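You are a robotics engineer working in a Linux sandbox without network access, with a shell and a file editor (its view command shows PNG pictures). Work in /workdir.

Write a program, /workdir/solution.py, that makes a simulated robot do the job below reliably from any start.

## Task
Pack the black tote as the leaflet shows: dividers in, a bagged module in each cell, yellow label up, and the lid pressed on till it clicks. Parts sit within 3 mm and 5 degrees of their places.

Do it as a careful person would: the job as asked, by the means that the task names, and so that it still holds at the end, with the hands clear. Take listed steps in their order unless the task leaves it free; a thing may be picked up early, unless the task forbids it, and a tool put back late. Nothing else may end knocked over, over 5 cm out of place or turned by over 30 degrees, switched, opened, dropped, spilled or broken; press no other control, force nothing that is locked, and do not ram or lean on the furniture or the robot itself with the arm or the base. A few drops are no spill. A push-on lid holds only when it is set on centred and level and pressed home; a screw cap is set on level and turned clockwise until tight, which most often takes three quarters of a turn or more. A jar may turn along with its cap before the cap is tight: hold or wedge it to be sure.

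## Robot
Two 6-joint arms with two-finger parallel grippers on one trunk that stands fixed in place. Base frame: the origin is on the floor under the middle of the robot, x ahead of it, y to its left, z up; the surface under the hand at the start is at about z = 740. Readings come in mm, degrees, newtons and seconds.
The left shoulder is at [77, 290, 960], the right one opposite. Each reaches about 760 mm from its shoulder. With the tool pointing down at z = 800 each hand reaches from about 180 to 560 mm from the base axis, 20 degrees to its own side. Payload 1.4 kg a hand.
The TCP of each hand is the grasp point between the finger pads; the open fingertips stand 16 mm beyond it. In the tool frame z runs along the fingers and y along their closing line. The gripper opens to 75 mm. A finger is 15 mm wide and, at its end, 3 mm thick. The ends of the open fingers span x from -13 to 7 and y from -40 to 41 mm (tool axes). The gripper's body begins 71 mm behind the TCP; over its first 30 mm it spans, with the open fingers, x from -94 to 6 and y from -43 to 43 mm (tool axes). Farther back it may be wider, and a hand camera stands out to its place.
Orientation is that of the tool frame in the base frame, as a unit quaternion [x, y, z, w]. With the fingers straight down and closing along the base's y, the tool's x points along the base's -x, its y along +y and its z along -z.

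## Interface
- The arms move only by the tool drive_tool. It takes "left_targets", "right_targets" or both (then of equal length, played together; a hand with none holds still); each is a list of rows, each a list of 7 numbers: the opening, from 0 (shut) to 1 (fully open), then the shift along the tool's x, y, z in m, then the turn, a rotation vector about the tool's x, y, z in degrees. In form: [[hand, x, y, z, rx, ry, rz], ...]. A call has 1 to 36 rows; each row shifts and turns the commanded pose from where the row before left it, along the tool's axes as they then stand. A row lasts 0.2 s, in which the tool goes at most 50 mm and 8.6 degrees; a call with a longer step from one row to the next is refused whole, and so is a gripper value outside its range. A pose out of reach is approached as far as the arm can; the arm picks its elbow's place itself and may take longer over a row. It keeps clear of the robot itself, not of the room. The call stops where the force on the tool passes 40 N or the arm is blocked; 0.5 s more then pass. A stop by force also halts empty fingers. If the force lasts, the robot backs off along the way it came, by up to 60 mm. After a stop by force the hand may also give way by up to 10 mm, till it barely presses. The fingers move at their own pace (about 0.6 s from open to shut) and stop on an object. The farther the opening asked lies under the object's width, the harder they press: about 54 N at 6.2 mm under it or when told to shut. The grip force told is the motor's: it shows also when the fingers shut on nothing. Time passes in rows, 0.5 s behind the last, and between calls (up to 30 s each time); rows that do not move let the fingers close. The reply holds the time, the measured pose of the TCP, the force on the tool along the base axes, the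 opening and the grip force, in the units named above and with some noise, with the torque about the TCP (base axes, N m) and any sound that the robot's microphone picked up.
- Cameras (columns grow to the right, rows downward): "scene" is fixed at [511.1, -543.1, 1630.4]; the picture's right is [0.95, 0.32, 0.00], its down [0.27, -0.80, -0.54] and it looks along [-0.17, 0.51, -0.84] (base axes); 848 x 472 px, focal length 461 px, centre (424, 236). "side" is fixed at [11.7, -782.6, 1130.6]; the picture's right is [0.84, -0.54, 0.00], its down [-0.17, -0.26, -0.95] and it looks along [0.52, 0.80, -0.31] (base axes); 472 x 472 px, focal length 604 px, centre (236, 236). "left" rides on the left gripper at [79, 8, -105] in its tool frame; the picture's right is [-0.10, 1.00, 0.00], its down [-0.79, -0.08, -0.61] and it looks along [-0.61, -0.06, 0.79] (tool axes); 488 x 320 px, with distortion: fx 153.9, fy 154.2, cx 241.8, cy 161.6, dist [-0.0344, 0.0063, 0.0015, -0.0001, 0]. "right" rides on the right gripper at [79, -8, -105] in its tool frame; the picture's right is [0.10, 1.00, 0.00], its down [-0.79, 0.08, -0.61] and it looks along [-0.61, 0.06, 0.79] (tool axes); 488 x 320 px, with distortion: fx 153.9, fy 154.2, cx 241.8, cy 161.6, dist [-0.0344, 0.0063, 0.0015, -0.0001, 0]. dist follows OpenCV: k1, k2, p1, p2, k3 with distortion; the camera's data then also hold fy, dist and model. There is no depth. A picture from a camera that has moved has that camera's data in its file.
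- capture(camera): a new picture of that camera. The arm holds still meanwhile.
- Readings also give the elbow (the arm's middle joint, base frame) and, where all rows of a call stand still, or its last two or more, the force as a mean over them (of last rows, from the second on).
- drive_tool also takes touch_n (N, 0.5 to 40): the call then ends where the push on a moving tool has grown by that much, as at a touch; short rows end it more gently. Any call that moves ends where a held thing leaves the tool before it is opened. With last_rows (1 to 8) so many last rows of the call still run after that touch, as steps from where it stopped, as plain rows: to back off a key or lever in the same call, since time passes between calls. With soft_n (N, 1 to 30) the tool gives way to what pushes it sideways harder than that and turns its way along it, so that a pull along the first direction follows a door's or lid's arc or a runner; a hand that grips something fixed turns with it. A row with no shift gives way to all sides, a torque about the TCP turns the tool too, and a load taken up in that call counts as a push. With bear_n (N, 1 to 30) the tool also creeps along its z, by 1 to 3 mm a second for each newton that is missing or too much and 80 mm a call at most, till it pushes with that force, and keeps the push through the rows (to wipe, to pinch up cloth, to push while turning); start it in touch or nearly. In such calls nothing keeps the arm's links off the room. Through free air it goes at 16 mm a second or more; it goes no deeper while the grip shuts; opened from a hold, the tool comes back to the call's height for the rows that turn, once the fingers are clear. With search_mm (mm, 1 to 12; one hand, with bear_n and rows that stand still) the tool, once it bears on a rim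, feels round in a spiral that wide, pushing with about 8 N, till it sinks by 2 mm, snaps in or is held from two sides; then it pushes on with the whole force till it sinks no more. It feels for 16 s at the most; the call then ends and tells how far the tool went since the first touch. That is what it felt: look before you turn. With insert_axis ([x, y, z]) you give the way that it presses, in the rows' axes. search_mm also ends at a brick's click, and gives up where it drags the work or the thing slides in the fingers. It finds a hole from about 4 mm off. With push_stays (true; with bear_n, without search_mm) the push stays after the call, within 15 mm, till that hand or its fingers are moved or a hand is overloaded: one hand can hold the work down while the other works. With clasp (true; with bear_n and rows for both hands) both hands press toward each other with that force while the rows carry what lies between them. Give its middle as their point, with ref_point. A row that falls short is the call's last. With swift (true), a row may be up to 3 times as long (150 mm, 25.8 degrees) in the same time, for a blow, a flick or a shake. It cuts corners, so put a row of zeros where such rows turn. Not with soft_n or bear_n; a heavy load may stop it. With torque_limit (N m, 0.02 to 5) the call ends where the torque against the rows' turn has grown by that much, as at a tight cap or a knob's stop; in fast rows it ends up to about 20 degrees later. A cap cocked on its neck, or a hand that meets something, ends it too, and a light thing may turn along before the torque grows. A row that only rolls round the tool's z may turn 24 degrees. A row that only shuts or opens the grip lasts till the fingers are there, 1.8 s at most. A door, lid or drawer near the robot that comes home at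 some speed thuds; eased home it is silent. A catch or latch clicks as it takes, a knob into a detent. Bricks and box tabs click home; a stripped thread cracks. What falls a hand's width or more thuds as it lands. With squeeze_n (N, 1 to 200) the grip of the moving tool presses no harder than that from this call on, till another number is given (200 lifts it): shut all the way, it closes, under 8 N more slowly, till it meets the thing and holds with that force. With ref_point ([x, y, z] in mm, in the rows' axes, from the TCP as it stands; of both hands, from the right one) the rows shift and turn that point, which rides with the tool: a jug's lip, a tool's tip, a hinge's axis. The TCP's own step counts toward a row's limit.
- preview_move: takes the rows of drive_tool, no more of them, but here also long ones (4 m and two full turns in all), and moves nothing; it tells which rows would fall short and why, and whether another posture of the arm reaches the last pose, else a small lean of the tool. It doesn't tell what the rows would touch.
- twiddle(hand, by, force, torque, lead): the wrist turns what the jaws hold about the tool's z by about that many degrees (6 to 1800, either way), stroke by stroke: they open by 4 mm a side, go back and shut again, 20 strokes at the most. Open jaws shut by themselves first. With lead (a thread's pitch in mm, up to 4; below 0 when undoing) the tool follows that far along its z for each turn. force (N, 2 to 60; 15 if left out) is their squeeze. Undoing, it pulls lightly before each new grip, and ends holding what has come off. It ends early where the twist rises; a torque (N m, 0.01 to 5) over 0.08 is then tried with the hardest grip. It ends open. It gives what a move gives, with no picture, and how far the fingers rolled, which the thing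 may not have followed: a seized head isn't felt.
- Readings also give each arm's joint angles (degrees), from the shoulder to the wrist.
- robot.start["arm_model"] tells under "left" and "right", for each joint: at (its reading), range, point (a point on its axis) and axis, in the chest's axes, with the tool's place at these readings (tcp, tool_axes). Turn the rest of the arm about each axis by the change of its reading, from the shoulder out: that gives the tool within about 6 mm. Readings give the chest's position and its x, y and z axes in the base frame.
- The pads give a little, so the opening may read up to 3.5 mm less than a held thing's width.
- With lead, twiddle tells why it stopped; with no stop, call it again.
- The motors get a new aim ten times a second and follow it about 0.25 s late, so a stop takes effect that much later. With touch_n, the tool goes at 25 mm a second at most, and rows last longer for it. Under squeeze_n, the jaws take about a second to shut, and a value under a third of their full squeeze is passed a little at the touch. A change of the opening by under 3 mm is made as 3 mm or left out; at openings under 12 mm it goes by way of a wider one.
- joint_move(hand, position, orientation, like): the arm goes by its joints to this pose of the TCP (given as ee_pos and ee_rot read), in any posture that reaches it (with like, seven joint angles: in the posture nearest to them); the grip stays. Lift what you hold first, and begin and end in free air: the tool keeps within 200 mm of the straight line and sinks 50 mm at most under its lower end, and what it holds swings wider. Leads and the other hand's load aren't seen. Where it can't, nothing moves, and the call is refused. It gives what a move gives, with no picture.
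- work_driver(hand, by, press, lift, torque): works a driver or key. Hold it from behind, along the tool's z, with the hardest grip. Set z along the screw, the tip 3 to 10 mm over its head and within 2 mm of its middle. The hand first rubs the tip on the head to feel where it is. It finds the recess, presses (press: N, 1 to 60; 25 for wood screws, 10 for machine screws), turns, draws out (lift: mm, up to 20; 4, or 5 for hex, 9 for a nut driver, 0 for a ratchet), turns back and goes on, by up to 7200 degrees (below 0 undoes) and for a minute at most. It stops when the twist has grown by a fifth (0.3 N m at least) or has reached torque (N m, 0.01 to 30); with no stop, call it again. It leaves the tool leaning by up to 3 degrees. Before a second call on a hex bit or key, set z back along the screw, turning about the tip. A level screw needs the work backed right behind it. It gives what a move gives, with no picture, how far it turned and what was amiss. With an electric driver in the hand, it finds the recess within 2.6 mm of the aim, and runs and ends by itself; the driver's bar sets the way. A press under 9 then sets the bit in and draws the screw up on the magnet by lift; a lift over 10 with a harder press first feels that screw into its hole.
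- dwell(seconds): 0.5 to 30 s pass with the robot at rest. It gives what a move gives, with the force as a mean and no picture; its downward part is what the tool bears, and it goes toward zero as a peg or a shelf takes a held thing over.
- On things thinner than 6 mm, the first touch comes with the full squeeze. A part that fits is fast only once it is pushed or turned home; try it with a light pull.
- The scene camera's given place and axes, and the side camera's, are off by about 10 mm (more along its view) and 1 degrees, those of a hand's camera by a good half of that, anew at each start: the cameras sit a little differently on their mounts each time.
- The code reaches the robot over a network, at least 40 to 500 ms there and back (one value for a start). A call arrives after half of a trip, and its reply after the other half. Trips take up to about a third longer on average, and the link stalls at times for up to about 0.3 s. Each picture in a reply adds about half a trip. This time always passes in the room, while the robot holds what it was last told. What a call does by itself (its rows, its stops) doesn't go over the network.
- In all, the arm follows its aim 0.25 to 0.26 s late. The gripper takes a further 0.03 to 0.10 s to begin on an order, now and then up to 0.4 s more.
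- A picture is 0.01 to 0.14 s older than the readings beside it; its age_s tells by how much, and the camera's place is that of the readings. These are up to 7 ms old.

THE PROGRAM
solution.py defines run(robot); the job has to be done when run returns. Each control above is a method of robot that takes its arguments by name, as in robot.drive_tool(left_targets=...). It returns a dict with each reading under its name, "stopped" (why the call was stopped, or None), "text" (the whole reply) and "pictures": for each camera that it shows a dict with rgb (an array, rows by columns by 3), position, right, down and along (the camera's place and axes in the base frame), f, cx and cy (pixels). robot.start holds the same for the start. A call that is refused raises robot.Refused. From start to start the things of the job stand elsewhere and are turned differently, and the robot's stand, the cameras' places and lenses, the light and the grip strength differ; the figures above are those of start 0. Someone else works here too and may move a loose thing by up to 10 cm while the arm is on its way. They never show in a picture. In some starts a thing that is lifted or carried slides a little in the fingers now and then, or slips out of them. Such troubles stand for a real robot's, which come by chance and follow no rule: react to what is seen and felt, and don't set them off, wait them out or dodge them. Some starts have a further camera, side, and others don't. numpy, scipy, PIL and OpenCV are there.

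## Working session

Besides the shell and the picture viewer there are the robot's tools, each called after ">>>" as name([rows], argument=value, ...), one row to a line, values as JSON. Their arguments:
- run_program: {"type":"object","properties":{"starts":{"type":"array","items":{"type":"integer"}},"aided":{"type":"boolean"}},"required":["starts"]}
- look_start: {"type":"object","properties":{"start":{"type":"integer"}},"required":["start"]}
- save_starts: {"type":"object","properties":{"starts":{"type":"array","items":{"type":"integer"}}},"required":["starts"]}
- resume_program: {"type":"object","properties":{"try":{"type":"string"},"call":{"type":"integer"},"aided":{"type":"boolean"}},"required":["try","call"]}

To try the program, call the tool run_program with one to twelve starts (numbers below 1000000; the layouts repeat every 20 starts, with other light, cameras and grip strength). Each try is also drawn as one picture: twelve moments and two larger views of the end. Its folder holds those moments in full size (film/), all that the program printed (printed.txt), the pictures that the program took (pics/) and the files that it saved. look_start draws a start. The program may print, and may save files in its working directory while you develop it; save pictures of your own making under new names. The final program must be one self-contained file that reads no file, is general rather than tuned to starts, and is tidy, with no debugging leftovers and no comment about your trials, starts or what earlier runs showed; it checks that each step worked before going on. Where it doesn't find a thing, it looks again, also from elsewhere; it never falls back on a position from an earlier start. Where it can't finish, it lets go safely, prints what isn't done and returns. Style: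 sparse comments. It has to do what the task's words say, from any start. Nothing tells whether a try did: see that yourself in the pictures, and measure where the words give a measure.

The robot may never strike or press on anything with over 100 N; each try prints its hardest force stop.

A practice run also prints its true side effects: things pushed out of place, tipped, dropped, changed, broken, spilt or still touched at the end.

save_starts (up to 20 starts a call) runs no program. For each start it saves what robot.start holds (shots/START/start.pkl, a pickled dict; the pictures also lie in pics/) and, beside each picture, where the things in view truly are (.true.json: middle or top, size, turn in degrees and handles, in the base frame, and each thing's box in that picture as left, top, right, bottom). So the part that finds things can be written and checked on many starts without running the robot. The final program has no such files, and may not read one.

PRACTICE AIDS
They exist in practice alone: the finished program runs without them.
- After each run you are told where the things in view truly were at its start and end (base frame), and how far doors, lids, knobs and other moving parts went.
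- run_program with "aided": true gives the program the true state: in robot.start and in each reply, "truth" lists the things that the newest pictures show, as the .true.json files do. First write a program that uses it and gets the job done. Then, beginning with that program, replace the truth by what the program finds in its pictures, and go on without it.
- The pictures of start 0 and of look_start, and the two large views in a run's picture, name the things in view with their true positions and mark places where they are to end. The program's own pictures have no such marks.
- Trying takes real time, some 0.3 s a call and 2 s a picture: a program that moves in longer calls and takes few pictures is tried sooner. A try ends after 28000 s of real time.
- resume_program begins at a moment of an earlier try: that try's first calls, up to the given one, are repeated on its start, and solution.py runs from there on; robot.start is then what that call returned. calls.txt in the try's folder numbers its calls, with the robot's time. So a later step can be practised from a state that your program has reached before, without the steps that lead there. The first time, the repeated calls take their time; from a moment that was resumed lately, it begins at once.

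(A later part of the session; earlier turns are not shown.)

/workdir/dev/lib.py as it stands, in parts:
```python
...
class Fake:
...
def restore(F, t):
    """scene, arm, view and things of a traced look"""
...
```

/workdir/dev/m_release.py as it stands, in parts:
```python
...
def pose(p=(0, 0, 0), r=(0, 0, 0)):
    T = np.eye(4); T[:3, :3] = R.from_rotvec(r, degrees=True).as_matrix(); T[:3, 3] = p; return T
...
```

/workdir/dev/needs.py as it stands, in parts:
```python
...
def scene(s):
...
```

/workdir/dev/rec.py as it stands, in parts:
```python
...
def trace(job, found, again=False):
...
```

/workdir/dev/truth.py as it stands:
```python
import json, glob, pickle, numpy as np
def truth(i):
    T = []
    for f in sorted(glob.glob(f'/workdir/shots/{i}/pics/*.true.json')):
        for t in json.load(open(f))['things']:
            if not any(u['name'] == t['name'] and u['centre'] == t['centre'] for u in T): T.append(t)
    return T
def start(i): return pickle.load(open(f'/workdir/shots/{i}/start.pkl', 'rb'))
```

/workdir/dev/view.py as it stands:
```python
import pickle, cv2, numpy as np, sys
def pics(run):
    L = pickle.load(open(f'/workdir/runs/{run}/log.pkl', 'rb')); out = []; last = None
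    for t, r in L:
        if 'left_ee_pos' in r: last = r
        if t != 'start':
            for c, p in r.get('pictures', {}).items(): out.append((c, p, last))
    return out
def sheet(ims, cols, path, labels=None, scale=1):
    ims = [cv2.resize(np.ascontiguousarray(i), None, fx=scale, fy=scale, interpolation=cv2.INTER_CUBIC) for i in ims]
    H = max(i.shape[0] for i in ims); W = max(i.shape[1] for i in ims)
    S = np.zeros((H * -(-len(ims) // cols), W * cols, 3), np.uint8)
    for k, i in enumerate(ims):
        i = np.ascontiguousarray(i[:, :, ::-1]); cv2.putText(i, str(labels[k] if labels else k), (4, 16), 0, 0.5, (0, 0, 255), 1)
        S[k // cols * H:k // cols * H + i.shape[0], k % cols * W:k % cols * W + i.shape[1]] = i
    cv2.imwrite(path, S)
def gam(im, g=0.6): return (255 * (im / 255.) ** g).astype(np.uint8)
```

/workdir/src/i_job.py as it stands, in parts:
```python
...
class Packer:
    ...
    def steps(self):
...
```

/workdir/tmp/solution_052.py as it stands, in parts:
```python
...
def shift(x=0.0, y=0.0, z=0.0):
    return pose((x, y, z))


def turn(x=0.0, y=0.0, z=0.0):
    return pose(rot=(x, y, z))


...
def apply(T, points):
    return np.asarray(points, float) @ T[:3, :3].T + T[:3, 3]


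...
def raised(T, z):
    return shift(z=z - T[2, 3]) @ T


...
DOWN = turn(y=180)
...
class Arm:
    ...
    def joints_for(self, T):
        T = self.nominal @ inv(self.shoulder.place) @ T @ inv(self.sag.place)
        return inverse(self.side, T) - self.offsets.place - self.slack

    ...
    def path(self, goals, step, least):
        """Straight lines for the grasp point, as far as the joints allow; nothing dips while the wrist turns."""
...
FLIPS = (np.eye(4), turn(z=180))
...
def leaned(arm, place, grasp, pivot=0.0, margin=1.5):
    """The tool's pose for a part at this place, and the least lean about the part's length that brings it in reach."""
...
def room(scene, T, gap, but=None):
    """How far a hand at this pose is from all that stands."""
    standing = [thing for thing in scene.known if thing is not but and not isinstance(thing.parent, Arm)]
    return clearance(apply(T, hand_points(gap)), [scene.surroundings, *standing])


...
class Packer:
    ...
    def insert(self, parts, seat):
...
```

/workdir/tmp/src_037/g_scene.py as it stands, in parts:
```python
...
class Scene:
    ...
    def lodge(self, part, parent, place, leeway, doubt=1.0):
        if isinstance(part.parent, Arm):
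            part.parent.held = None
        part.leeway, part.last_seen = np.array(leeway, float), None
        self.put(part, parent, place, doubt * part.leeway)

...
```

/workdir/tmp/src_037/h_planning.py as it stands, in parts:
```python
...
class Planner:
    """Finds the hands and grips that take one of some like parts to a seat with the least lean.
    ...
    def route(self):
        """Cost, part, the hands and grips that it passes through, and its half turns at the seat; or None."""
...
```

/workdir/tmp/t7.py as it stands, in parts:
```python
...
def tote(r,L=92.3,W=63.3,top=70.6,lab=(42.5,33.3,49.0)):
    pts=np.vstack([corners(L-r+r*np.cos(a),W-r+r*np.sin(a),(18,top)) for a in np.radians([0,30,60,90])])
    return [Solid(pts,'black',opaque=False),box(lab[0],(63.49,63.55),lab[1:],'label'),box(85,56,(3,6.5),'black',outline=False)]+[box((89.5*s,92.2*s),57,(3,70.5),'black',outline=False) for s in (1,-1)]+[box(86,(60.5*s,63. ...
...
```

```bash
cd /workdir && cp tmp/solution_052.py solution.py && cat > dev/t_far.py <<'E'
"""Lean and release height for each grip at layout 17's far cells."""
import sys; sys.path.insert(0,'/workdir/dev')
from lib import *
run=sys.argv[1]; F=Fake(run); TR=pickle.load(open(f'/workdir/runs/{run}/trace.pkl','rb'))
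t=TR[int(sys.argv[2])]; sc,arm,v=restore(F,t); part=sc.modules[0]
for a in sc.arms: a.held=None
for side,arm in (1,sc.arms[0]),(1,sc.arms[1]),(-1,sc.arms[1]):
    goal=sc.tote.T@shift(side*45.1,-46.5,7); print('goal',goal[:3,3],arm.hand)
    for flip,o,pitch in itertools.product((0,1),(-32,-25,-13,0,13,25),(66,70,74,78,82,86,90)):
        tool=turn(y=-pitch)@DOWN; tip=apply(tool,[(6.7,0,16),(-3.2,0,16)])[:,2].min()
        g=part.middle@FLIPS[flip]@shift(o,0,29-12-tip)@tool
        T,lean=leaned(arm,raised(goal,775),g,0,1.5)
        if lean>4.6: continue
        h=next((z for z in range(0,90) if room(sc,leaned(arm,raised(goal,747+z),g,0)[0],27)>0.5),99)
        if h>45: continue
        T=leaned(arm,raised(goal,747+h+7),g,0)
        print(f'flip {flip} off {o} pitch {pitch}: lean {lean} at release {T[1]}, over tote {leaned(arm,raised(goal,829),g,0)[1]} free from h {h} joints',arm.joints_for(T[0]).round(0))
E
python3 dev/t_far.py 032_start97 64; echo; python3 dev/t_far.py 032_start77 48 | head -30
```

```text
goal [627.72 -22.66 747.  ] left
flip 1 off -32 pitch 74: lean 4.25 at release 4.25, over tote 5.5 free from h 16 joints [ 15.  80.  33.  24.  22. -46.]
flip 1 off -32 pitch 78: lean 1.5 at release 1.5, over tote 2.5 free from h 18 joints [ 14.  82.  33.  17.  18. -38.]
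flip 1 off -32 pitch 82: lean 0.0 at release 0.0, over tote 0.0 free from h 24 joints [ 13.  81.  38.   3.  15. -27.]
flip 1 off -32 pitch 86: lean 0.0 at release 0.0, over tote 0.0 free from h 32 joints [ 13.  81.  44. -18.  13. -13.]
flip 1 off -32 pitch 90: lean 0.0 at release 0.0, over tote 0.0 free from h 39 joints [ 12.  84.  44. -39.  12.   4.]
flip 1 off -25 pitch 74: lean 4.5 at release 4.5, over tote 5.75 free from h 16 joints [ 15.  80.  34.  23.  22. -45.]
flip 1 off -25 pitch 78: lean 1.75 at release 1.75, over tote 2.5 free from h 18 joints [ 14.  82.  33.  16.  18. -37.]
flip 1 off -25 pitch 82: lean 0.0 at release 0.0, over tote 0.0 free from h 24 joints [ 14.  82.  37.   2.  16. -26.]
flip 1 off -25 pitch 86: lean 0.0 at release 0.0, over tote 0.0 free from h 32 joints [ 13.  81.  43. -18.  14. -12.]
flip 1 off -25 pitch 90: lean 0.0 at release 0.0, over tote 0.0 free from h 39 joints [ 13.  84.  43. -38.  13.   4.]
flip 1 off -13 pitch 78: lean 2.5 at release 2.5, over tote 3.25 free from h 18 joints [ 16.  82.  33.  13.  20. -35.]
flip 1 off -13 pitch 82: lean 0.0 at release 0.0, over tote 0.0 free from h 24 joints [ 15.  83.  35.   1.  17. -24.]
flip 1 off -13 pitch 86: lean 0.0 at release 0.0, over tote 0.0 free from h 32 joints [ 15.  83.  41. -18.  15. -11.]
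flip 1 off -13 pitch 90: lean 0.0 at release 0.0, over tote 0.0 free from h 39 joints [ 14.  86.  40. -36.  14.   4.]
flip 1 off 0 pitch 78: lean 3.25 at release 3.5, over tote 4.0 free from h 17 joints [ 17.  82.  33.  10.  21. -34.]
flip 1 off 0 pitch 82: lean 0.75 at release 0.5, over tote 0.25 free from h 24 joints [ 16.  84.  33.  -0.  18. -22.]
flip 1 off 0 pitch 86: lean 0.0 at release 0.0, over tote 0.0 free from h 32 joints [ 16.  84.  37. -17.  16. -10.]
flip 1 off 0 pitch 90: lean 0.0 at release 0.0, over tote 0.0 free from h 39 joints [ 16.  87.  37. -34.  15.   4.]
flip 1 off 13 pitch 78: lean 4.5 at release 4.5, over tote 5.0 free from h 18 joints [ 18.  83.  33.   8.  22. -32.]
flip 1 off 13 pitch 82: lean 2.25 at release 2.0, over tote 1.75 free from h 25 joints [ 18.  84.  33.  -2.  19. -22.]
flip 1 off 13 pitch 86: lean 0.75 at release 0.0, over tote 0.0 free from h 32 joints [ 17.  86.  33. -16.  17.  -9.]
flip 1 off 13 pitch 90: lean 2.0 at release 0.0, over tote 0.0 free from h 40 joints [ 17.  89.  33. -32.  17.   4.]
flip 1 off 25 pitch 82: lean 3.75 at release 3.5, over tote 3.25 free from h 26 joints [ 19.  84.  33.  -4.  20. -22.]
flip 1 off 25 pitch 86: lean 2.5 at release 1.75, over tote 0.5 free from h 33 joints [ 18.  87.  33. -17.  18. -10.]
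flip 1 off 25 pitch 90: lean 4.25 at release 2.0, over tote 0.0 free from h 43 joints [ 18.  89.  33. -31.  18.   2.]
goal [627.72 -22.66 747.  ] right
flip 0 off -32 pitch 66: lean 4.5 at release 4.75, over tote 6.5 free from h 29 joints [ 12.  74.  34.  42.  28. -65.]
flip 0 off -32 pitch 70: lean 3.0 at release 3.5, over tote 4.75 free from h 42 joints [ 11.  75.  33.  41.  24. -63.]
flip 0 off -25 pitch 66: lean 4.5 at release 5.0, over tote 6.5 free from h 44 joints [ 13.  73.  33.  43.  28. -64.]
goal [ 627.89 -112.86  747.  ] right
flip 0 off -13 pitch 86: lean 2.5 at release 2.5, over tote 3.25 free from h 33 joints [  2.  80.  33.  41.   5. -70.]
flip 0 off 0 pitch 78: lean 4.0 at release 4.0, over tote 5.25 free from h 17 joints [  4.  79.  33.  45.  13. -74.]
flip 0 off 0 pitch 82: lean 2.25 at release 2.25, over tote 3.25 free from h 25 joints [  4.  80.  33.  41.   9. -69.]
flip 0 off 0 pitch 86: lean 0.0 at release 0.0, over tote 0.0 free from h 32 joints [  3.  76.  43.  21.   5. -54.]
flip 0 off 13 pitch 70: lean 4.5 at release 4.5, over tote 6.5 free from h 15 joints [  7.  77.  33.  47.  22. -74.]
flip 0 off 13 pitch 74: lean 3.75 at release 3.75, over tote 5.25 free from h 17 joints [  6.  78.  33.  45.  18. -72.]
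flip 0 off 13 pitch 78: lean 2.25 at release 2.25, over tote 3.75 free from h 18 joints [  6.  79.  33.  41.  14. -68.]
flip 0 off 13 pitch 82: lean 0.0 at release 0.0, over tote 0.5 free from h 24 joints [  5.  80.  35.  34.  10. -61.]
flip 0 off 13 pitch 86: lean 0.0 at release 0.0, over tote 0.0 free from h 32 joints [  5.  74.  51.   5.   6. -43.]
flip 0 off 13 pitch 90: lean 0.0 at release 0.0, over tote 0.0 free from h 39 joints [  4.  78.  58. -55.   5.   6.]
flip 0 off 25 pitch 70: lean 4.0 at release 4.0, over tote 5.75 free from h 17 joints [  8.  77.  33.  45.  22. -71.]
flip 0 off 25 pitch 74: lean 3.0 at release 2.75, over tote 4.5 free from h 18 joints [  7.  78.  33.  42.  18. -68.]
flip 0 off 25 pitch 78: lean 1.0 at release 1.0, over tote 2.25 free from h 18 joints [  7.  80.  33.  37.  14. -63.]
flip 0 off 25 pitch 82: lean 0.0 at release 0.0, over tote 0.0 free from h 24 joints [  6.  77.  41.  24.  10. -54.]
flip 0 off 25 pitch 86: lean 0.0 at release 0.0, over tote 0.0 free from h 32 joints [  6.  73.  54.  -5.   7. -35.]
flip 0 off 25 pitch 90: lean 0.0 at release 0.0, over tote 0.0 free from h 42 joints [  5.  77.  58. -53.   6.   4.]

goal [627.45 -24.46 747.  ] left
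flip 1 off -32 pitch 78: lean 2.25 at release 2.25, over tote 3.0 free from h 18 joints [ 14.  81.  33.  17.  18. -39.]
flip 1 off -32 pitch 82: lean 0.0 at release 0.0, over tote 0.0 free from h 24 joints [ 13.  82.  37.   4.  15. -27.]
flip 1 off -32 pitch 86: lean 0.0 at release 0.0, over tote 0.0 free from h 32 joints [ 13.  81.  43. -17.  13. -13.]
flip 1 off -32 pitch 90: lean 0.0 at release 0.0, over tote 0.0 free from h 39 joints [ 13.  84.  43. -38.  12.   5.]
flip 1 off -25 pitch 78: lean 2.5 at release 2.5, over tote 3.25 free from h 18 joints [ 15.  82.  33.  15.  18. -37.]
flip 1 off -25 pitch 82: lean 0.0 at release 0.0, over tote 0.0 free from h 24 joints [ 14.  82.  36.   3.  15. -26.]
flip 1 off -25 pitch 86: lean 0.0 at release 0.0, over tote 0.0 free from h 32 joints [ 13.  82.  42. -17.  13. -12.]
flip 1 off -25 pitch 90: lean 0.0 at release 0.0, over tote 0.0 free from h 39 joints [ 13.  85.  42. -38.  13.   5.]
flip 1 off -13 pitch 78: lean 3.0 at release 3.0, over tote 3.75 free from h 18 joints [ 16.  82.  33.  13.  19. -35.]
flip 1 off -13 pitch 82: lean 0.0 at release 0.0, over tote 0.0 free from h 24 joints [ 15.  84.  33.   2.  16. -24.]
flip 1 off -13 pitch 86: lean 0.0 at release 0.0, over tote 0.0 free from h 32 joints [ 15.  83.  39. -17.  15. -11.]
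flip 1 off -13 pitch 90: lean 0.0 at release 0.0, over tote 0.0 free from h 39 joints [ 14.  86.  39. -36.  14.   4.]
flip 1 off 0 pitch 78: lean 3.75 at release 4.0, over tote 4.5 free from h 17 joints [ 17.  82.  33.  10.  21. -34.]
flip 1 off 0 pitch 82: lean 1.25 at release 1.0, over tote 0.75 free from h 24 joints [ 16.  84.  33.  -0.  17. -23.]
flip 1 off 0 pitch 86: lean 0.0 at release 0.0, over tote 0.0 free from h 32 joints [ 16.  85.  36. -17.  16. -10.]
flip 1 off 0 pitch 90: lean 0.5 at release 0.0, over tote 0.0 free from h 39 joints [ 16.  88.  36. -34.  15.   4.]
flip 1 off 13 pitch 82: lean 2.75 at release 2.5, over tote 2.25 free from h 25 joints [ 18.  84.  33.  -2.  19. -22.]
flip 1 off 13 pitch 86: lean 1.25 at release 0.5, over tote 0.0 free from h 32 joints [ 17.  87.  33. -16.  17.  -9.]
flip 1 off 13 pitch 90: lean 2.75 at release 0.75, over tote 0.0 free from h 40 joints [ 17.  89.  33. -32.  16.   3.]
flip 1 off 25 pitch 82: lean 4.25 at release 4.0, over tote 3.5 free from h 26 joints [ 19.  84.  33.  -4.  20. -22.]
flip 1 off 25 pitch 86: lean 3.25 at release 2.5, over tote 1.0 free from h 33 joints [ 18.  86.  33. -17.  18. -11.]
goal [627.45 -24.46 747.  ] right
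flip 0 off -32 pitch 66: lean 4.25 at release 4.5, over tote 6.25 free from h 29 joints [ 12.  74.  34.  43.  28. -66.]
flip 0 off -32 pitch 70: lean 2.75 at release 3.25, over tote 4.5 free from h 42 joints [ 11.  75.  33.  41.  24. -63.]
flip 0 off -25 pitch 66: lean 4.25 at release 4.75, over tote 6.25 free from h 44 joints [ 13.  73.  33.  43.  28. -64.]
goal [ 627.21 -114.66  747.  ] right
flip 0 off -13 pitch 86: lean 3.25 at release 3.25, over tote 3.75 free from h 33 joints [  2.  80.  33.  44.   5. -73.]
flip 0 off 0 pitch 78: lean 3.75 at release 3.75, over tote 5.25 free from h 17 joints [  4.  79.  33.  46.  13. -75.]
flip 0 off 0 pitch 82: lean 2.25 at release 2.25, over tote 3.25 free from h 25 joints [  3.  80.  33.  43.   9. -70.]
```

```bash
cd /workdir && cat dev/routes.py dev/m_meddle.py
```

```text
import os; os.environ['OMP_NUM_THREADS'] = os.environ['OPENBLAS_NUM_THREADS'] = '1'
import sys,time; sys.path.insert(0,'/workdir/dev')
from needs import *
def name(a,g):
    z=g.pose[:3,2]; p=np.degrees(np.arctan2(z[0]*np.sign(-g.pose[0,0]*z[2]+1e-9),-z[2]))
    return '%s%+.0f/%.0f'%(a.hand[0],g.pose[0,3],p)
for s in map(int,sys.argv[1:]):
    job=scene(s); sc=job.scene; out=[]; t0=time.time()
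    for parts,seat in job.steps():
        parts=[p for p in parts if p.parent is not sc.tote]
        r=Planner(sc,parts,seat,None,[],21,2).route()
        if r is None: out.append('NONE'); part=parts[0]; k=0
        else: c,part,holds,k=r; out.append('%.0f:'%c+'>'.join(name(*h) for h in holds))
        sc.lodge(part,sc.tote,seat@FLIPS[k],part.play)
    print(s,'%.0fs'%(time.time()-t0),*out)


def meddle(job):
    rng = np.random.default_rng(int(abs(job.robot.start['left_ee_pos'][0]) * 10) + 1); sc = job.scene
    steps, pick, dropped, pack = list(job.steps()), job.pick, set(), job.pack
    state = {}
    def dropping(arm, part, *a):
        pick(arm, part, *a)
        if state['k'] in dropped: return
        dropped.add(state['k']); variant = rng.choice([0, 0, 0, 1, 2]); log('MEDDLE', part.name, variant)
        if variant == 0: arm.go(shift(z=-rng.uniform(5, 25)) @ arm.T)
        if variant == 1: arm.go(arm.T @ shift(y=14) @ turn(z=8))
        if variant == 2:
            others = np.array([t.T[:2, 3] for t in sc.known if t is not part]); low = shift(*-part.centre[:2]) @ arm.T
            spot = max(corners(range(280, 481, 40), range(-400, 401, 40), (0,)), key=lambda s: min(np.linalg.norm(others - s[:2], axis=1).min(), 190) + 10 * min(arm.margin(shift(*s) @ low), 10) - 0.05 * np.linalg.norm(s[:2] - part.centre[:2]))
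            job.park(arm.other); job.travel(arm, shift(*spot) @ low @ turn(x=6))
        arm.grip(arm.width + 12); job.mind_grips()
    job.pick = dropping
    def packing():
        for k in (0, 2, 1, 6, 9, 5, 12):
            state['k'] = k; job.steps = lambda: [steps[k]]
            try: pack()
            except Trouble as e:
                print('STEP', k, 'FAILED', e); log('STEP', k, 'FAILED', e); job.leave()
                for t in sc.all:
                    if getattr(t, 'last_seen', None) is not None: t.last_seen, t.parent = None, sc.bag_holder
    job.pack = packing
```

```bash
cd /workdir && cat dev/needs.py | head -40; cat > dev/routes.py <<'E'
import os; os.environ['OMP_NUM_THREADS'] = os.environ['OPENBLAS_NUM_THREADS'] = '1'
import sys,time; sys.path.insert(0,'/workdir/dev')
from needs import *
def name(a,g):
    z=g.pose[:3,2]; p=np.degrees(np.arctan2(z[0]*np.sign(-g.pose[0,0]*z[2]+1e-9),-z[2]))
    return '%s%+.0f/%.0f'%(a.hand[0],g.pose[0,3],p)
for s in map(int,sys.argv[1:]):
    job=scene(s); sc=job.scene; out=[]; t0=time.time()
    for parts,seat in job.steps():
        parts=[p for p in parts if p.parent is not sc.tote]
        if parts[0] not in sc.modules: sc.lodge(parts[0],sc.tote,seat,parts[0].play); continue
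        r=Planner(sc,parts,seat,None,[],21,2).route()
        if r is None: out.append('NONE'); part=parts[0]; k=0
        else:
            c,part,holds,k=r; a,g=holds[-1]; T,lean=leaned(a,raised(sc.tote.T@seat@FLIPS[k],770),g.pose)
            pl=leaned(holds[0][0],part.T,holds[0][1].pose,29)[1]
            out.append('%.0f:'%c+'>'.join(name(*h) for h in holds)+'(e%.0f%s%s)'%(a.joints_for(T)[2],' L%.1f'%lean if lean else '',' P%.1f'%pl if pl else ''))
        sc.lodge(part,sc.tote,seat@FLIPS[k],part.play)
    print(s,'%.0fs'%(time.time()-t0),*out,flush=True)
E
(python3 dev/routes.py 0 1 2 3 4 5 6 7 8 9 > tmp/r_a.txt 2>&1 &  python3 dev/routes.py 10 11 12 13 14 15 16 17 18 19 > tmp/r_b.txt 2>&1; wait); cat tmp/r_a.txt tmp/r_b.txt | tee tmp/routes_old.txt
```

```text
import sys; sys.path.insert(0,'/workdir/dev')
from lib import *
TOTES=[(480,-20),(430,-120),(480,30),(430,-70),(480,-20),(480,-120),(530,30),(430,-20),(530,30),(530,30),(480,30),(430,-20),(430,80),(480,30),(530,-120),(480,-20),(430,80),(580,-70),(480,-20),(480,80)]
def scene(s):
    class R: start=start(s)
    job=Packer(R); sc=job.scene; tr=truth(s); g=lambda n:[x for x in tr if n in x['name']]
    at=lambda x:shift(*x['centre'][:2],740)@turn(z=x['yaw'])
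    sc.put(sc.nest,None,shift(*TOTES[s%20],740)@turn(z=90),np.ones(6))
    if g('divider holder'):
        T=at(g('divider holder')[0])
        if g('short') and apply(inv(T),g('short')[0]['centre'])[1]>0: T=T@turn(z=180)
    else:
        L=g('long divider'); T=at(g('short')[0]); 
        if apply(inv(T),L[0]['centre'])[1]<0: T=T@turn(z=180)
        T=T@shift(y=54)
    sc.put(sc.card_holder,None,T,np.ones(6))
    M=g('bagged'); c=g('bag holder')[0]['centre'] if g('bag holder') else np.mean([m['centre'] for m in M],0)
    sc.put(sc.bag_holder,None,shift(*c[:2],740)@turn(z=M[0]['yaw']),np.ones(6))
    sc.put(sc.lid,None,at(g('lid')[0]) if g('lid') else shift(*(sc.nest.T[:2,3]-[180,0]),740)@turn(z=90),np.ones(6))
    for t in sc.all:
        if t not in sc.known: sc.belief.add(t,np.ones(6))
    return job
if __name__=='__main__':
  for s in range(20):
    job=scene(s); sc=job.scene; floor=shift(z=7)
    def best(part,T,lowest,arm,pivot):
        o=[]
        for pitch,off,flip in itertools.product((-20,0,20,35,45,55),part.offsets,FLIPS):
            E,l=leaned(arm,shift(z=lowest-T[2,3])@T@flip,grasp_pose(part,off,pitch),pivot,3)
            o.append((l+0.01*abs(pitch),l,pitch,off,E))
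        for _,l,p,off,E in sorted(o,key=lambda x:x[0]):
            if l<90 and job.room(E,part.thickness+6,part)>1: return l
        return 99
    f=lambda part,T,z,pv:'%2.0f/%-2.0f'%tuple(best(part,T,z,a,pv) for a in sc.arms)
    print('%2d'%s,sc.nest.T[:2,3].astype(int),'pick',*[f(p,p.T,750,26) for p in [sc.short,sc.longs[2]]],'far mod',f(sc.modules[0],max(sc.modules,key=lambda m:np.hypot(m.T[0,3]-60,m.T[1,3]+300)).T,750,29),
      '| seat S',f(sc.short,sc.tote.T@floor@turn(z=90),750,20),'L',*[f(sc.longs[0],sc.tote.T@floor@shift(y=y),750,20) for y in (-31,0,31)],
      'M',*[f(sc.modules[0],sc.tote.T@floor@shift(x,y),775,20) for x,y in ((44,-46),(44,-15),(-44,-46))],'lid',f(sc.lid,sc.tote.T,802,0))
0 7s 2:l+0/-43(e63) 1:r+0/-35(e59) 0:r+0/-20(e52) 0:r+0/-20(e66) 1:r+0/10(e56) 0:r+0/-10(e50) 0:r+0/-0(e54) 0:r+0/-0(e68)
1 8s 0:r+0/-10(e63) 0:r+0/-0(e66) 0:r+0/-0(e77) 1:r+0/10(e77) 0:r+0/-10(e79) 1:r+0/-10(e90) 1:r+0/-10(e100) 1:r+0/-10(e108)
2 9s 1:l+0/-28(e56) 2:l+0/-35(e76) 1:r+0/-35(e60) 1:r+0/-28(e62) 1:r+0/-35(e52) 1:r+0/-28(e60) 0:r+0/-20(e64) 0:r+0/-10(e65)
3 8s 0:r+0/-20(e62) 0:r+0/-10(e63) 0:r+0/-10(e75) 0:r+0/-10(e84) 0:r+0/-10(e72) 0:r+0/-10(e83) 0:r+0/-0(e86) 1:r+0/-0(e108)
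4 9s 2:l-13/-35(e57) 1:r+0/-35(e59) 0:r+0/-20(e52) 0:r+0/-20(e66) 1:r+0/-28(e54) 0:r+0/-20(e62) 0:r+0/-10(e66) 0:r+0/-10(e78)
5 9s 1:r+0/10(e58) 0:r+0/-10(e54) 0:r+0/-10(e68) 0:r+0/-0(e71) 0:r+0/-10(e57) 0:r+0/-10(e72) 0:r+0/-10(e84) 1:r+0/-10(e94)
6 13s 11:l+13/-66(e58 P4.5) 4:r+25/-50(e45) 2:r+13/-43(e51) 4:r+0/-35(e50) 7:r-13/40(e43) 5:r-13/20(e47) 6:r+0/-35(e59 P3.8) 9:r+0/-20(e55 P5.5)
7 8s 1:r+0/-28(e59) 0:r+0/-20(e61) 0:r+0/-10(e59) 0:r+0/-10(e70) 0:r+0/-10(e60) 0:r+0/-10(e73) 0:r+0/-10(e84) 1:r+0/-0(e84)
8 9s 4:l+0/-58(e51) 4:r+25/-50(e45) 2:r+13/-43(e51) 1:r+0/-35(e50) 6:l-25/-58(e47) 3:r+13/20(e47) 4:r+0/-28(e49 P2.2) 6:r+0/-28(e65 P1.8)
9 10s 12:r+25/-58(e33) 4:r+25/-50(e45) 2:r+13/-43(e51) 1:r+0/-35(e50) 5:r-13/-58(e46) 2:r+13/-43(e53) 2:r+13/10(e55) 2:r+0/-20(e55)
10 7s 2:l+0/-35(e62) 2:r+0/-43(e57) 1:r+0/-35(e60) 1:r+0/-28(e62) 1:r+0/-35(e52) 1:r+0/-28(e60) 0:r+0/-20(e64) 0:r+0/-10(e65)
11 9s 1:r+0/-28(e59) 0:r+0/-20(e61) 0:r+0/-10(e59) 0:r+0/-10(e70) 0:r+0/-10(e60) 0:r+0/-10(e73) 0:r+0/-10(e84) 0:r+0/-10(e93)
12 7s 1:l+0/-28(e84) 1:r+0/-35(e51) 1:r+0/-28(e51) 1:r+0/-28(e64) 1:r+0/-28(e55) 0:r+0/-20(e58) 0:r+0/-10(e55) 1:r-13/-10(e62)
13 8s 1:l+0/-28(e56) 2:l+0/-35(e76) 1:r+0/-35(e60) 1:r+0/-28(e62) 1:r+0/-35(e52) 1:r+0/-28(e60) 0:r+0/-20(e64) 0:r+0/-10(e65)
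14 10s 4:r+0/30(e40) 1:r+0/-35(e52) 0:r+0/-20(e55) 0:r+0/-10(e60) 4:r+0/30(e43) 0:r+0/-20(e52) 0:r+0/-10(e63) 0:r+0/-10(e76)
15 9s 2:l+0/-35(e54) 1:r+0/-35(e59) 0:r+0/-20(e52) 0:r+0/-20(e66) 1:r+0/-28(e54) 0:r+0/-20(e62) 0:r+0/-10(e66) 0:r+0/-10(e78)
16 8s 1:l+0/-20(e80) 1:l+0/-20(e91) 1:r+0/-28(e51) 1:r+0/-28(e64) 1:r+0/-28(e55) 0:r+0/-20(e58) 0:r+0/-10(e55) 0:r+0/-10(e67)
17 34s 41:r-25/-35>l+25/-74(e33 L2.8) 15:r-25/-58(e33) 5:r+0/-50(e48) 4:r+0/-35(e50) 42:r+0/-58(e34 L7.2) 14:r+25/-58(e34) 13:r+0/-43(e50 P7.8) 13:r+0/-58(e74 P6.8)
18 9s 2:l+0/-35(e54) 1:r+0/-35(e59) 0:r+0/-20(e52) 0:r+0/-20(e66) 1:r+0/-28(e54) 0:r+0/-20(e62) 0:r+0/-10(e66) 0:r+0/-10(e78)
19 8s 1:l+0/-20(e57) 2:l+0/-35(e81) 2:r+0/-43(e57) 1:r+0/-35(e57) 2:r+13/-43(e54) 1:r+0/-35(e56) 1:r+0/-28(e61) 1:r+13/-10(e51)
```

```bash
cd /workdir && md5sum solution.py tmp/solution_052.py && wc -l src/* solution.py && cat src/h_planning.py
```

```text
9ab37e5126f0c847cf7c071ed8851ffa  solution.py
9ab37e5126f0c847cf7c071ed8851ffa  tmp/solution_052.py
    78 src/a_head.py
    46 src/b_kinematics.py
    74 src/c_shapes.py
    53 src/c_things.py
   301 src/d_vision.py
   146 src/e_belief.py
   193 src/f_arm.py
   236 src/g_scene.py
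   170 src/h_planning.py
   478 src/i_job.py
  1748 solution.py
  3523 total


# ---------------------------------------------------------------- grips and routes

LEANS = np.array(sorted(np.arange(-40, 40.1, 0.25), key=abs))
TILTS = np.array([turn(x=angle) for angle in LEANS])
FLIPS = (np.eye(4), turn(z=180))
PITCHES = (-40, -30, -20, -10, 0, 10, 20, 28, 35, 43, 50, 58, 66, 74)
RELAY = 16  # the cost of a hand-over; a degree of lean at the seat costs 4


class Grip:
    """The tool's pose in a part's frame, and the width between the fingers."""

    def __init__(self, pose, width, cost=0.0):
        self.pose, self.width, self.cost = pose, width, cost
        self.opening = min(width + 21, 75)


def grips(part):
    """Ways to hold a part: by its faces from any edge or, for when it lies flat, by its edges from a face."""
    length, thickness, height = part.size
    sides = [(np.eye(4), height, part.depth, thickness, part.offsets, PITCHES, 0)]
    if part.colour != 'blue':
        few, depths = (-20, 0, 20, 35, 50), {min(part.depth, thickness - 0.4), 8 if thickness < 8 else 12}
        sides += [(turn(y=180), height, part.depth, thickness, part.offsets, few, 1)]
        sides += [(turn(y=angle), length, part.depth, thickness, (0, -12, 12), few, 1) for angle in (90, -90)]
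        sides += [(turn(x=angle), thickness, depth, height, part.offsets, few, 4 - 0.2 * depth) for angle in (90, -90) for depth in depths]
    for side, extent, depth, width, offsets, pitches, cost in sides:
        for flip, offset, pitch in itertools.product(FLIPS, offsets, pitches):
            tool = turn(y=-pitch) @ DOWN
            tip = apply(tool, [(6.7, 0, 16), (-3.2, 0, 16)])[:, 2].min()
            T = part.middle @ side @ flip @ shift(offset, 0, extent / 2 - depth - tip) @ tool
            yield Grip(T, width, cost + 3 * abs(offset) / length + 0.0015 * (pitch - 10) ** 2)


def leaned(arm, place, grasp, pivot=0.0, margin=1.5):
    """The tool's pose for a part at this place, and the least lean about the part's length that brings it in reach."""
    tilts = TILTS.copy()
    tilts[:, :3, 3] = np.reshape(pivot, (-1, 1)) * ([0, 0, 1] - TILTS[:, :3, 2])
    for count in 1, None:
        poses = place @ tilts[:count] @ grasp
        room = np.minimum(arm.margin(poses), margin)
        if room.max() == margin:
            return poses[room.argmax()], abs(LEANS[room.argmax()])
    return poses[room.argmax()], np.inf


@functools.lru_cache(64)
def hand_solids(gap):
    """The hand as it has to be kept clear, with the hollow behind each finger filled."""
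    fingers = finger_pair(gap)
    backs = [np.vstack([solid.points[solid.points[:, 0] < 0] for solid in finger]) for finger in (fingers[:5], fingers[5:])]
    return fingers + [Solid(points, '') for points in backs] + CAMERA


@functools.lru_cache(64)
def hand_points(gap, spacing=3):
    solids = hand_solids(gap) + [box((-94, 6), 50, (-101, -68), '')]
    return np.vstack([np.linspace(a, b, int(np.linalg.norm(b - a) / spacing) + 2) for solid in solids for a, b in solid.ends])


CORE = np.vstack([np.linspace((-44, 0, -240), (-44, 0, -80), 9), np.linspace((-44, 0, -80), (0, 0, 0), 5), (79, 0, -105)])


def room(scene, T, gap, but=None):
    """How far a hand at this pose is from all that stands."""
    standing = [thing for thing in scene.known if thing is not but and not isinstance(thing.parent, Arm)]
    return clearance(apply(T, hand_points(gap)), [scene.surroundings, *standing])


def meeting(giver, given, taken):
    """A pose of a part in the air at which two hands can hold it with these grips, each from its own side."""
    for one, other in (given, taken), (taken, given):
        points = apply(other.pose, hand_points(other.opening, 8))
        if clearance(points, [Thing(solids=hand_solids(one.opening) + PALM, place=one.pose)]) < 8:
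            return None
    score = np.zeros(len(MEETINGS))
    for arm, grip in (giver, given), (giver.other, taken):
        poses = MEETINGS @ grip.pose
        outward = (poses @ [0, 0, -200, 1])[:, 1] * arm.side
        margin = np.minimum(arm.margin(poses), arm.margin(poses @ shift(z=-80)) + 5)
        score += np.minimum(margin - 20, 0) + 0.3 * np.minimum(outward - 120, 0) + 3 * np.minimum(-poses[:, 2, 2] - 0.5, 0)
    return MEETINGS[score.argmax()] if score.max() > -15 else None


MEETINGS = np.array([shift(x, 0, 930) @ pose(rot=rot) for x in (290, 360) for rot in Rotation.random(3000, random_state=0).as_matrix()])


class Planner:
    """Finds the hands and grips that take one of some like parts to a seat with the least lean.

    The first hand opens by so much more than the part's width, keeps so far from all else, and shuns poses that have failed.
    """

    def __init__(self, scene, parts, seat, watcher, failed, spare, least):
        self.scene, self.parts, self.watcher, self.goal = scene, parts, watcher, scene.tote.T @ seat
        self.failed, self.spare, self.least = failed, spare, least
        self.holder = next((arm for arm in scene.arms if arm.held), None)
        self.grips = list(grips(parts[0]))
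        self.pickable, self.placeable, self.meeting = map(functools.cache, (self.pickable, self.placeable, meeting))

    def starts(self):
        """Cost, hand and grip, and part, for all that are in reach."""
        if self.holder:
            yield 0, (self.holder, self.holder.grip_now), self.holder.held
            return
        for arm, grip, part in itertools.product(self.scene.arms, self.grips, self.parts):
            upward = (part.T @ grip.pose)[2]
            if upward[2] < -0.25 and abs(upward[1]) < 0.75:
                T, lean = leaned(arm, shift(z=10) @ part.T, grip.pose, part.height / 2, 3)
                cost = grip.cost + lean * (6 if part.thickness < 8 < 9 * part.T[2, 2] else 1) + 0.3 * (arm is self.watcher)
                cost += 0.5 * (T[1, 3] * arm.side < 0) + 0.2 * (T[1, 0] * arm.side < 0) + 0.001 * np.hypot(*(T - self.goal)[:2, 3])
                cost += sum(max(0, 4 - 0.05 * np.linalg.norm((T - U) * [60, 60, 60, 1])) for other, U in self.failed if other is arm)
                if cost < 60:
                    yield cost, (arm, grip), part

    def ends(self, holds):
        """Cost, hand and grip, and half turns of the part, for all that reach the seat."""
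        part, entry = self.parts[0], raised(self.goal, max(RIB_TOP, self.goal[2, 3]))
        for (arm, grip), k in itertools.product(holds, range(2)):
            if grip.pose[2, 3] > part.height - 22 and grip.width == part.thickness:
                T, lean = leaned(arm, entry @ FLIPS[k], grip.pose, 0, 1 if arm is self.holder else 3)
                if lean < 15:
                    yield 4 * lean + 0.15 * max(0, 45 - arm.joints_for(T)[2]), (arm, grip), k

    def pickable(self, hold, part):
        arm, grip = hold
        T, least = leaned(arm, part.T, grip.pose, part.height / 2)[0], self.least - 4 * (part.thickness < 8 < grip.width)
        return arm is self.holder or all(room(self.scene, T @ shift(z=-back), min(grip.width + self.spare, 75), part) > least for back in (0, 20))

    def placeable(self, hold, k):
        (arm, grip), part = hold, self.parts[0]
        T = leaned(arm, self.goal @ shift(z=part.drop) @ FLIPS[k], grip.pose, 20)[0]
        return room(self.scene, T, grip.width + 5, part) > (-4 if arm is self.holder else 1)

    def first_sound(self, routes):
        for route in sorted(routes, key=cheapest):
            _, part, holds, k = route
            if (self.pickable(holds[0], part) and self.placeable(holds[-1], k)
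                    and all(self.meeting(*given, taken[1]) is not None for given, taken in zip(holds, holds[1:]))):
                return route
        return None

    def route(self):
        """Cost, part, the hands and grips that it passes through, and its half turns at the seat; or None."""
        starts = list(self.starts())
        ends = list(self.ends([*itertools.product(self.scene.arms, self.grips)] + [start[1] for start in starts if self.holder]))
        direct = self.first_sound(
            (first + last + 0.03 * max(0, abs(twist(inv(part.T) @ self.goal @ FLIPS[k])[5]) - 100), part, [start], k)
            for first, start, part in starts for last, end, k in ends if start == end)
        if direct and direct[0] < RELAY or self.parts[0] is self.scene.lid:
            return direct
        starts, ends = self.shortlist(starts, self.pickable), self.shortlist([(c + hold[1].cost, hold, k) for c, hold, k in ends], self.placeable)
        between = [grip for grip in self.grips if grip.pose[2, 2] > -0.4 and grip.cost < 1.7]
        routes = [direct] if direct else []
        for arm in self.scene.arms:
            routes += [(first + last + RELAY, part, [start, end], k)
                       for first, start, part in starts[arm] for last, end, k in ends[arm.other]]
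            routes += [(first + last + 2 * RELAY + grip.cost, part, [start, (arm.other, grip), end], k)
                       for first, start, part in starts[arm][:25] for last, end, k in ends[arm][:25] for grip in between]
        return self.first_sound(routes)

    def shortlist(self, options, sound):
        """For each hand, the cheapest sound option with each grip."""
        kept = {}
        for option in sorted(options, key=cheapest):
            if option[1] not in kept and sound(*option[1:]):
                kept[option[1]] = option
        return {arm: [option for hold, option in kept.items() if hold[0] is arm] for arm in self.scene.arms}
```

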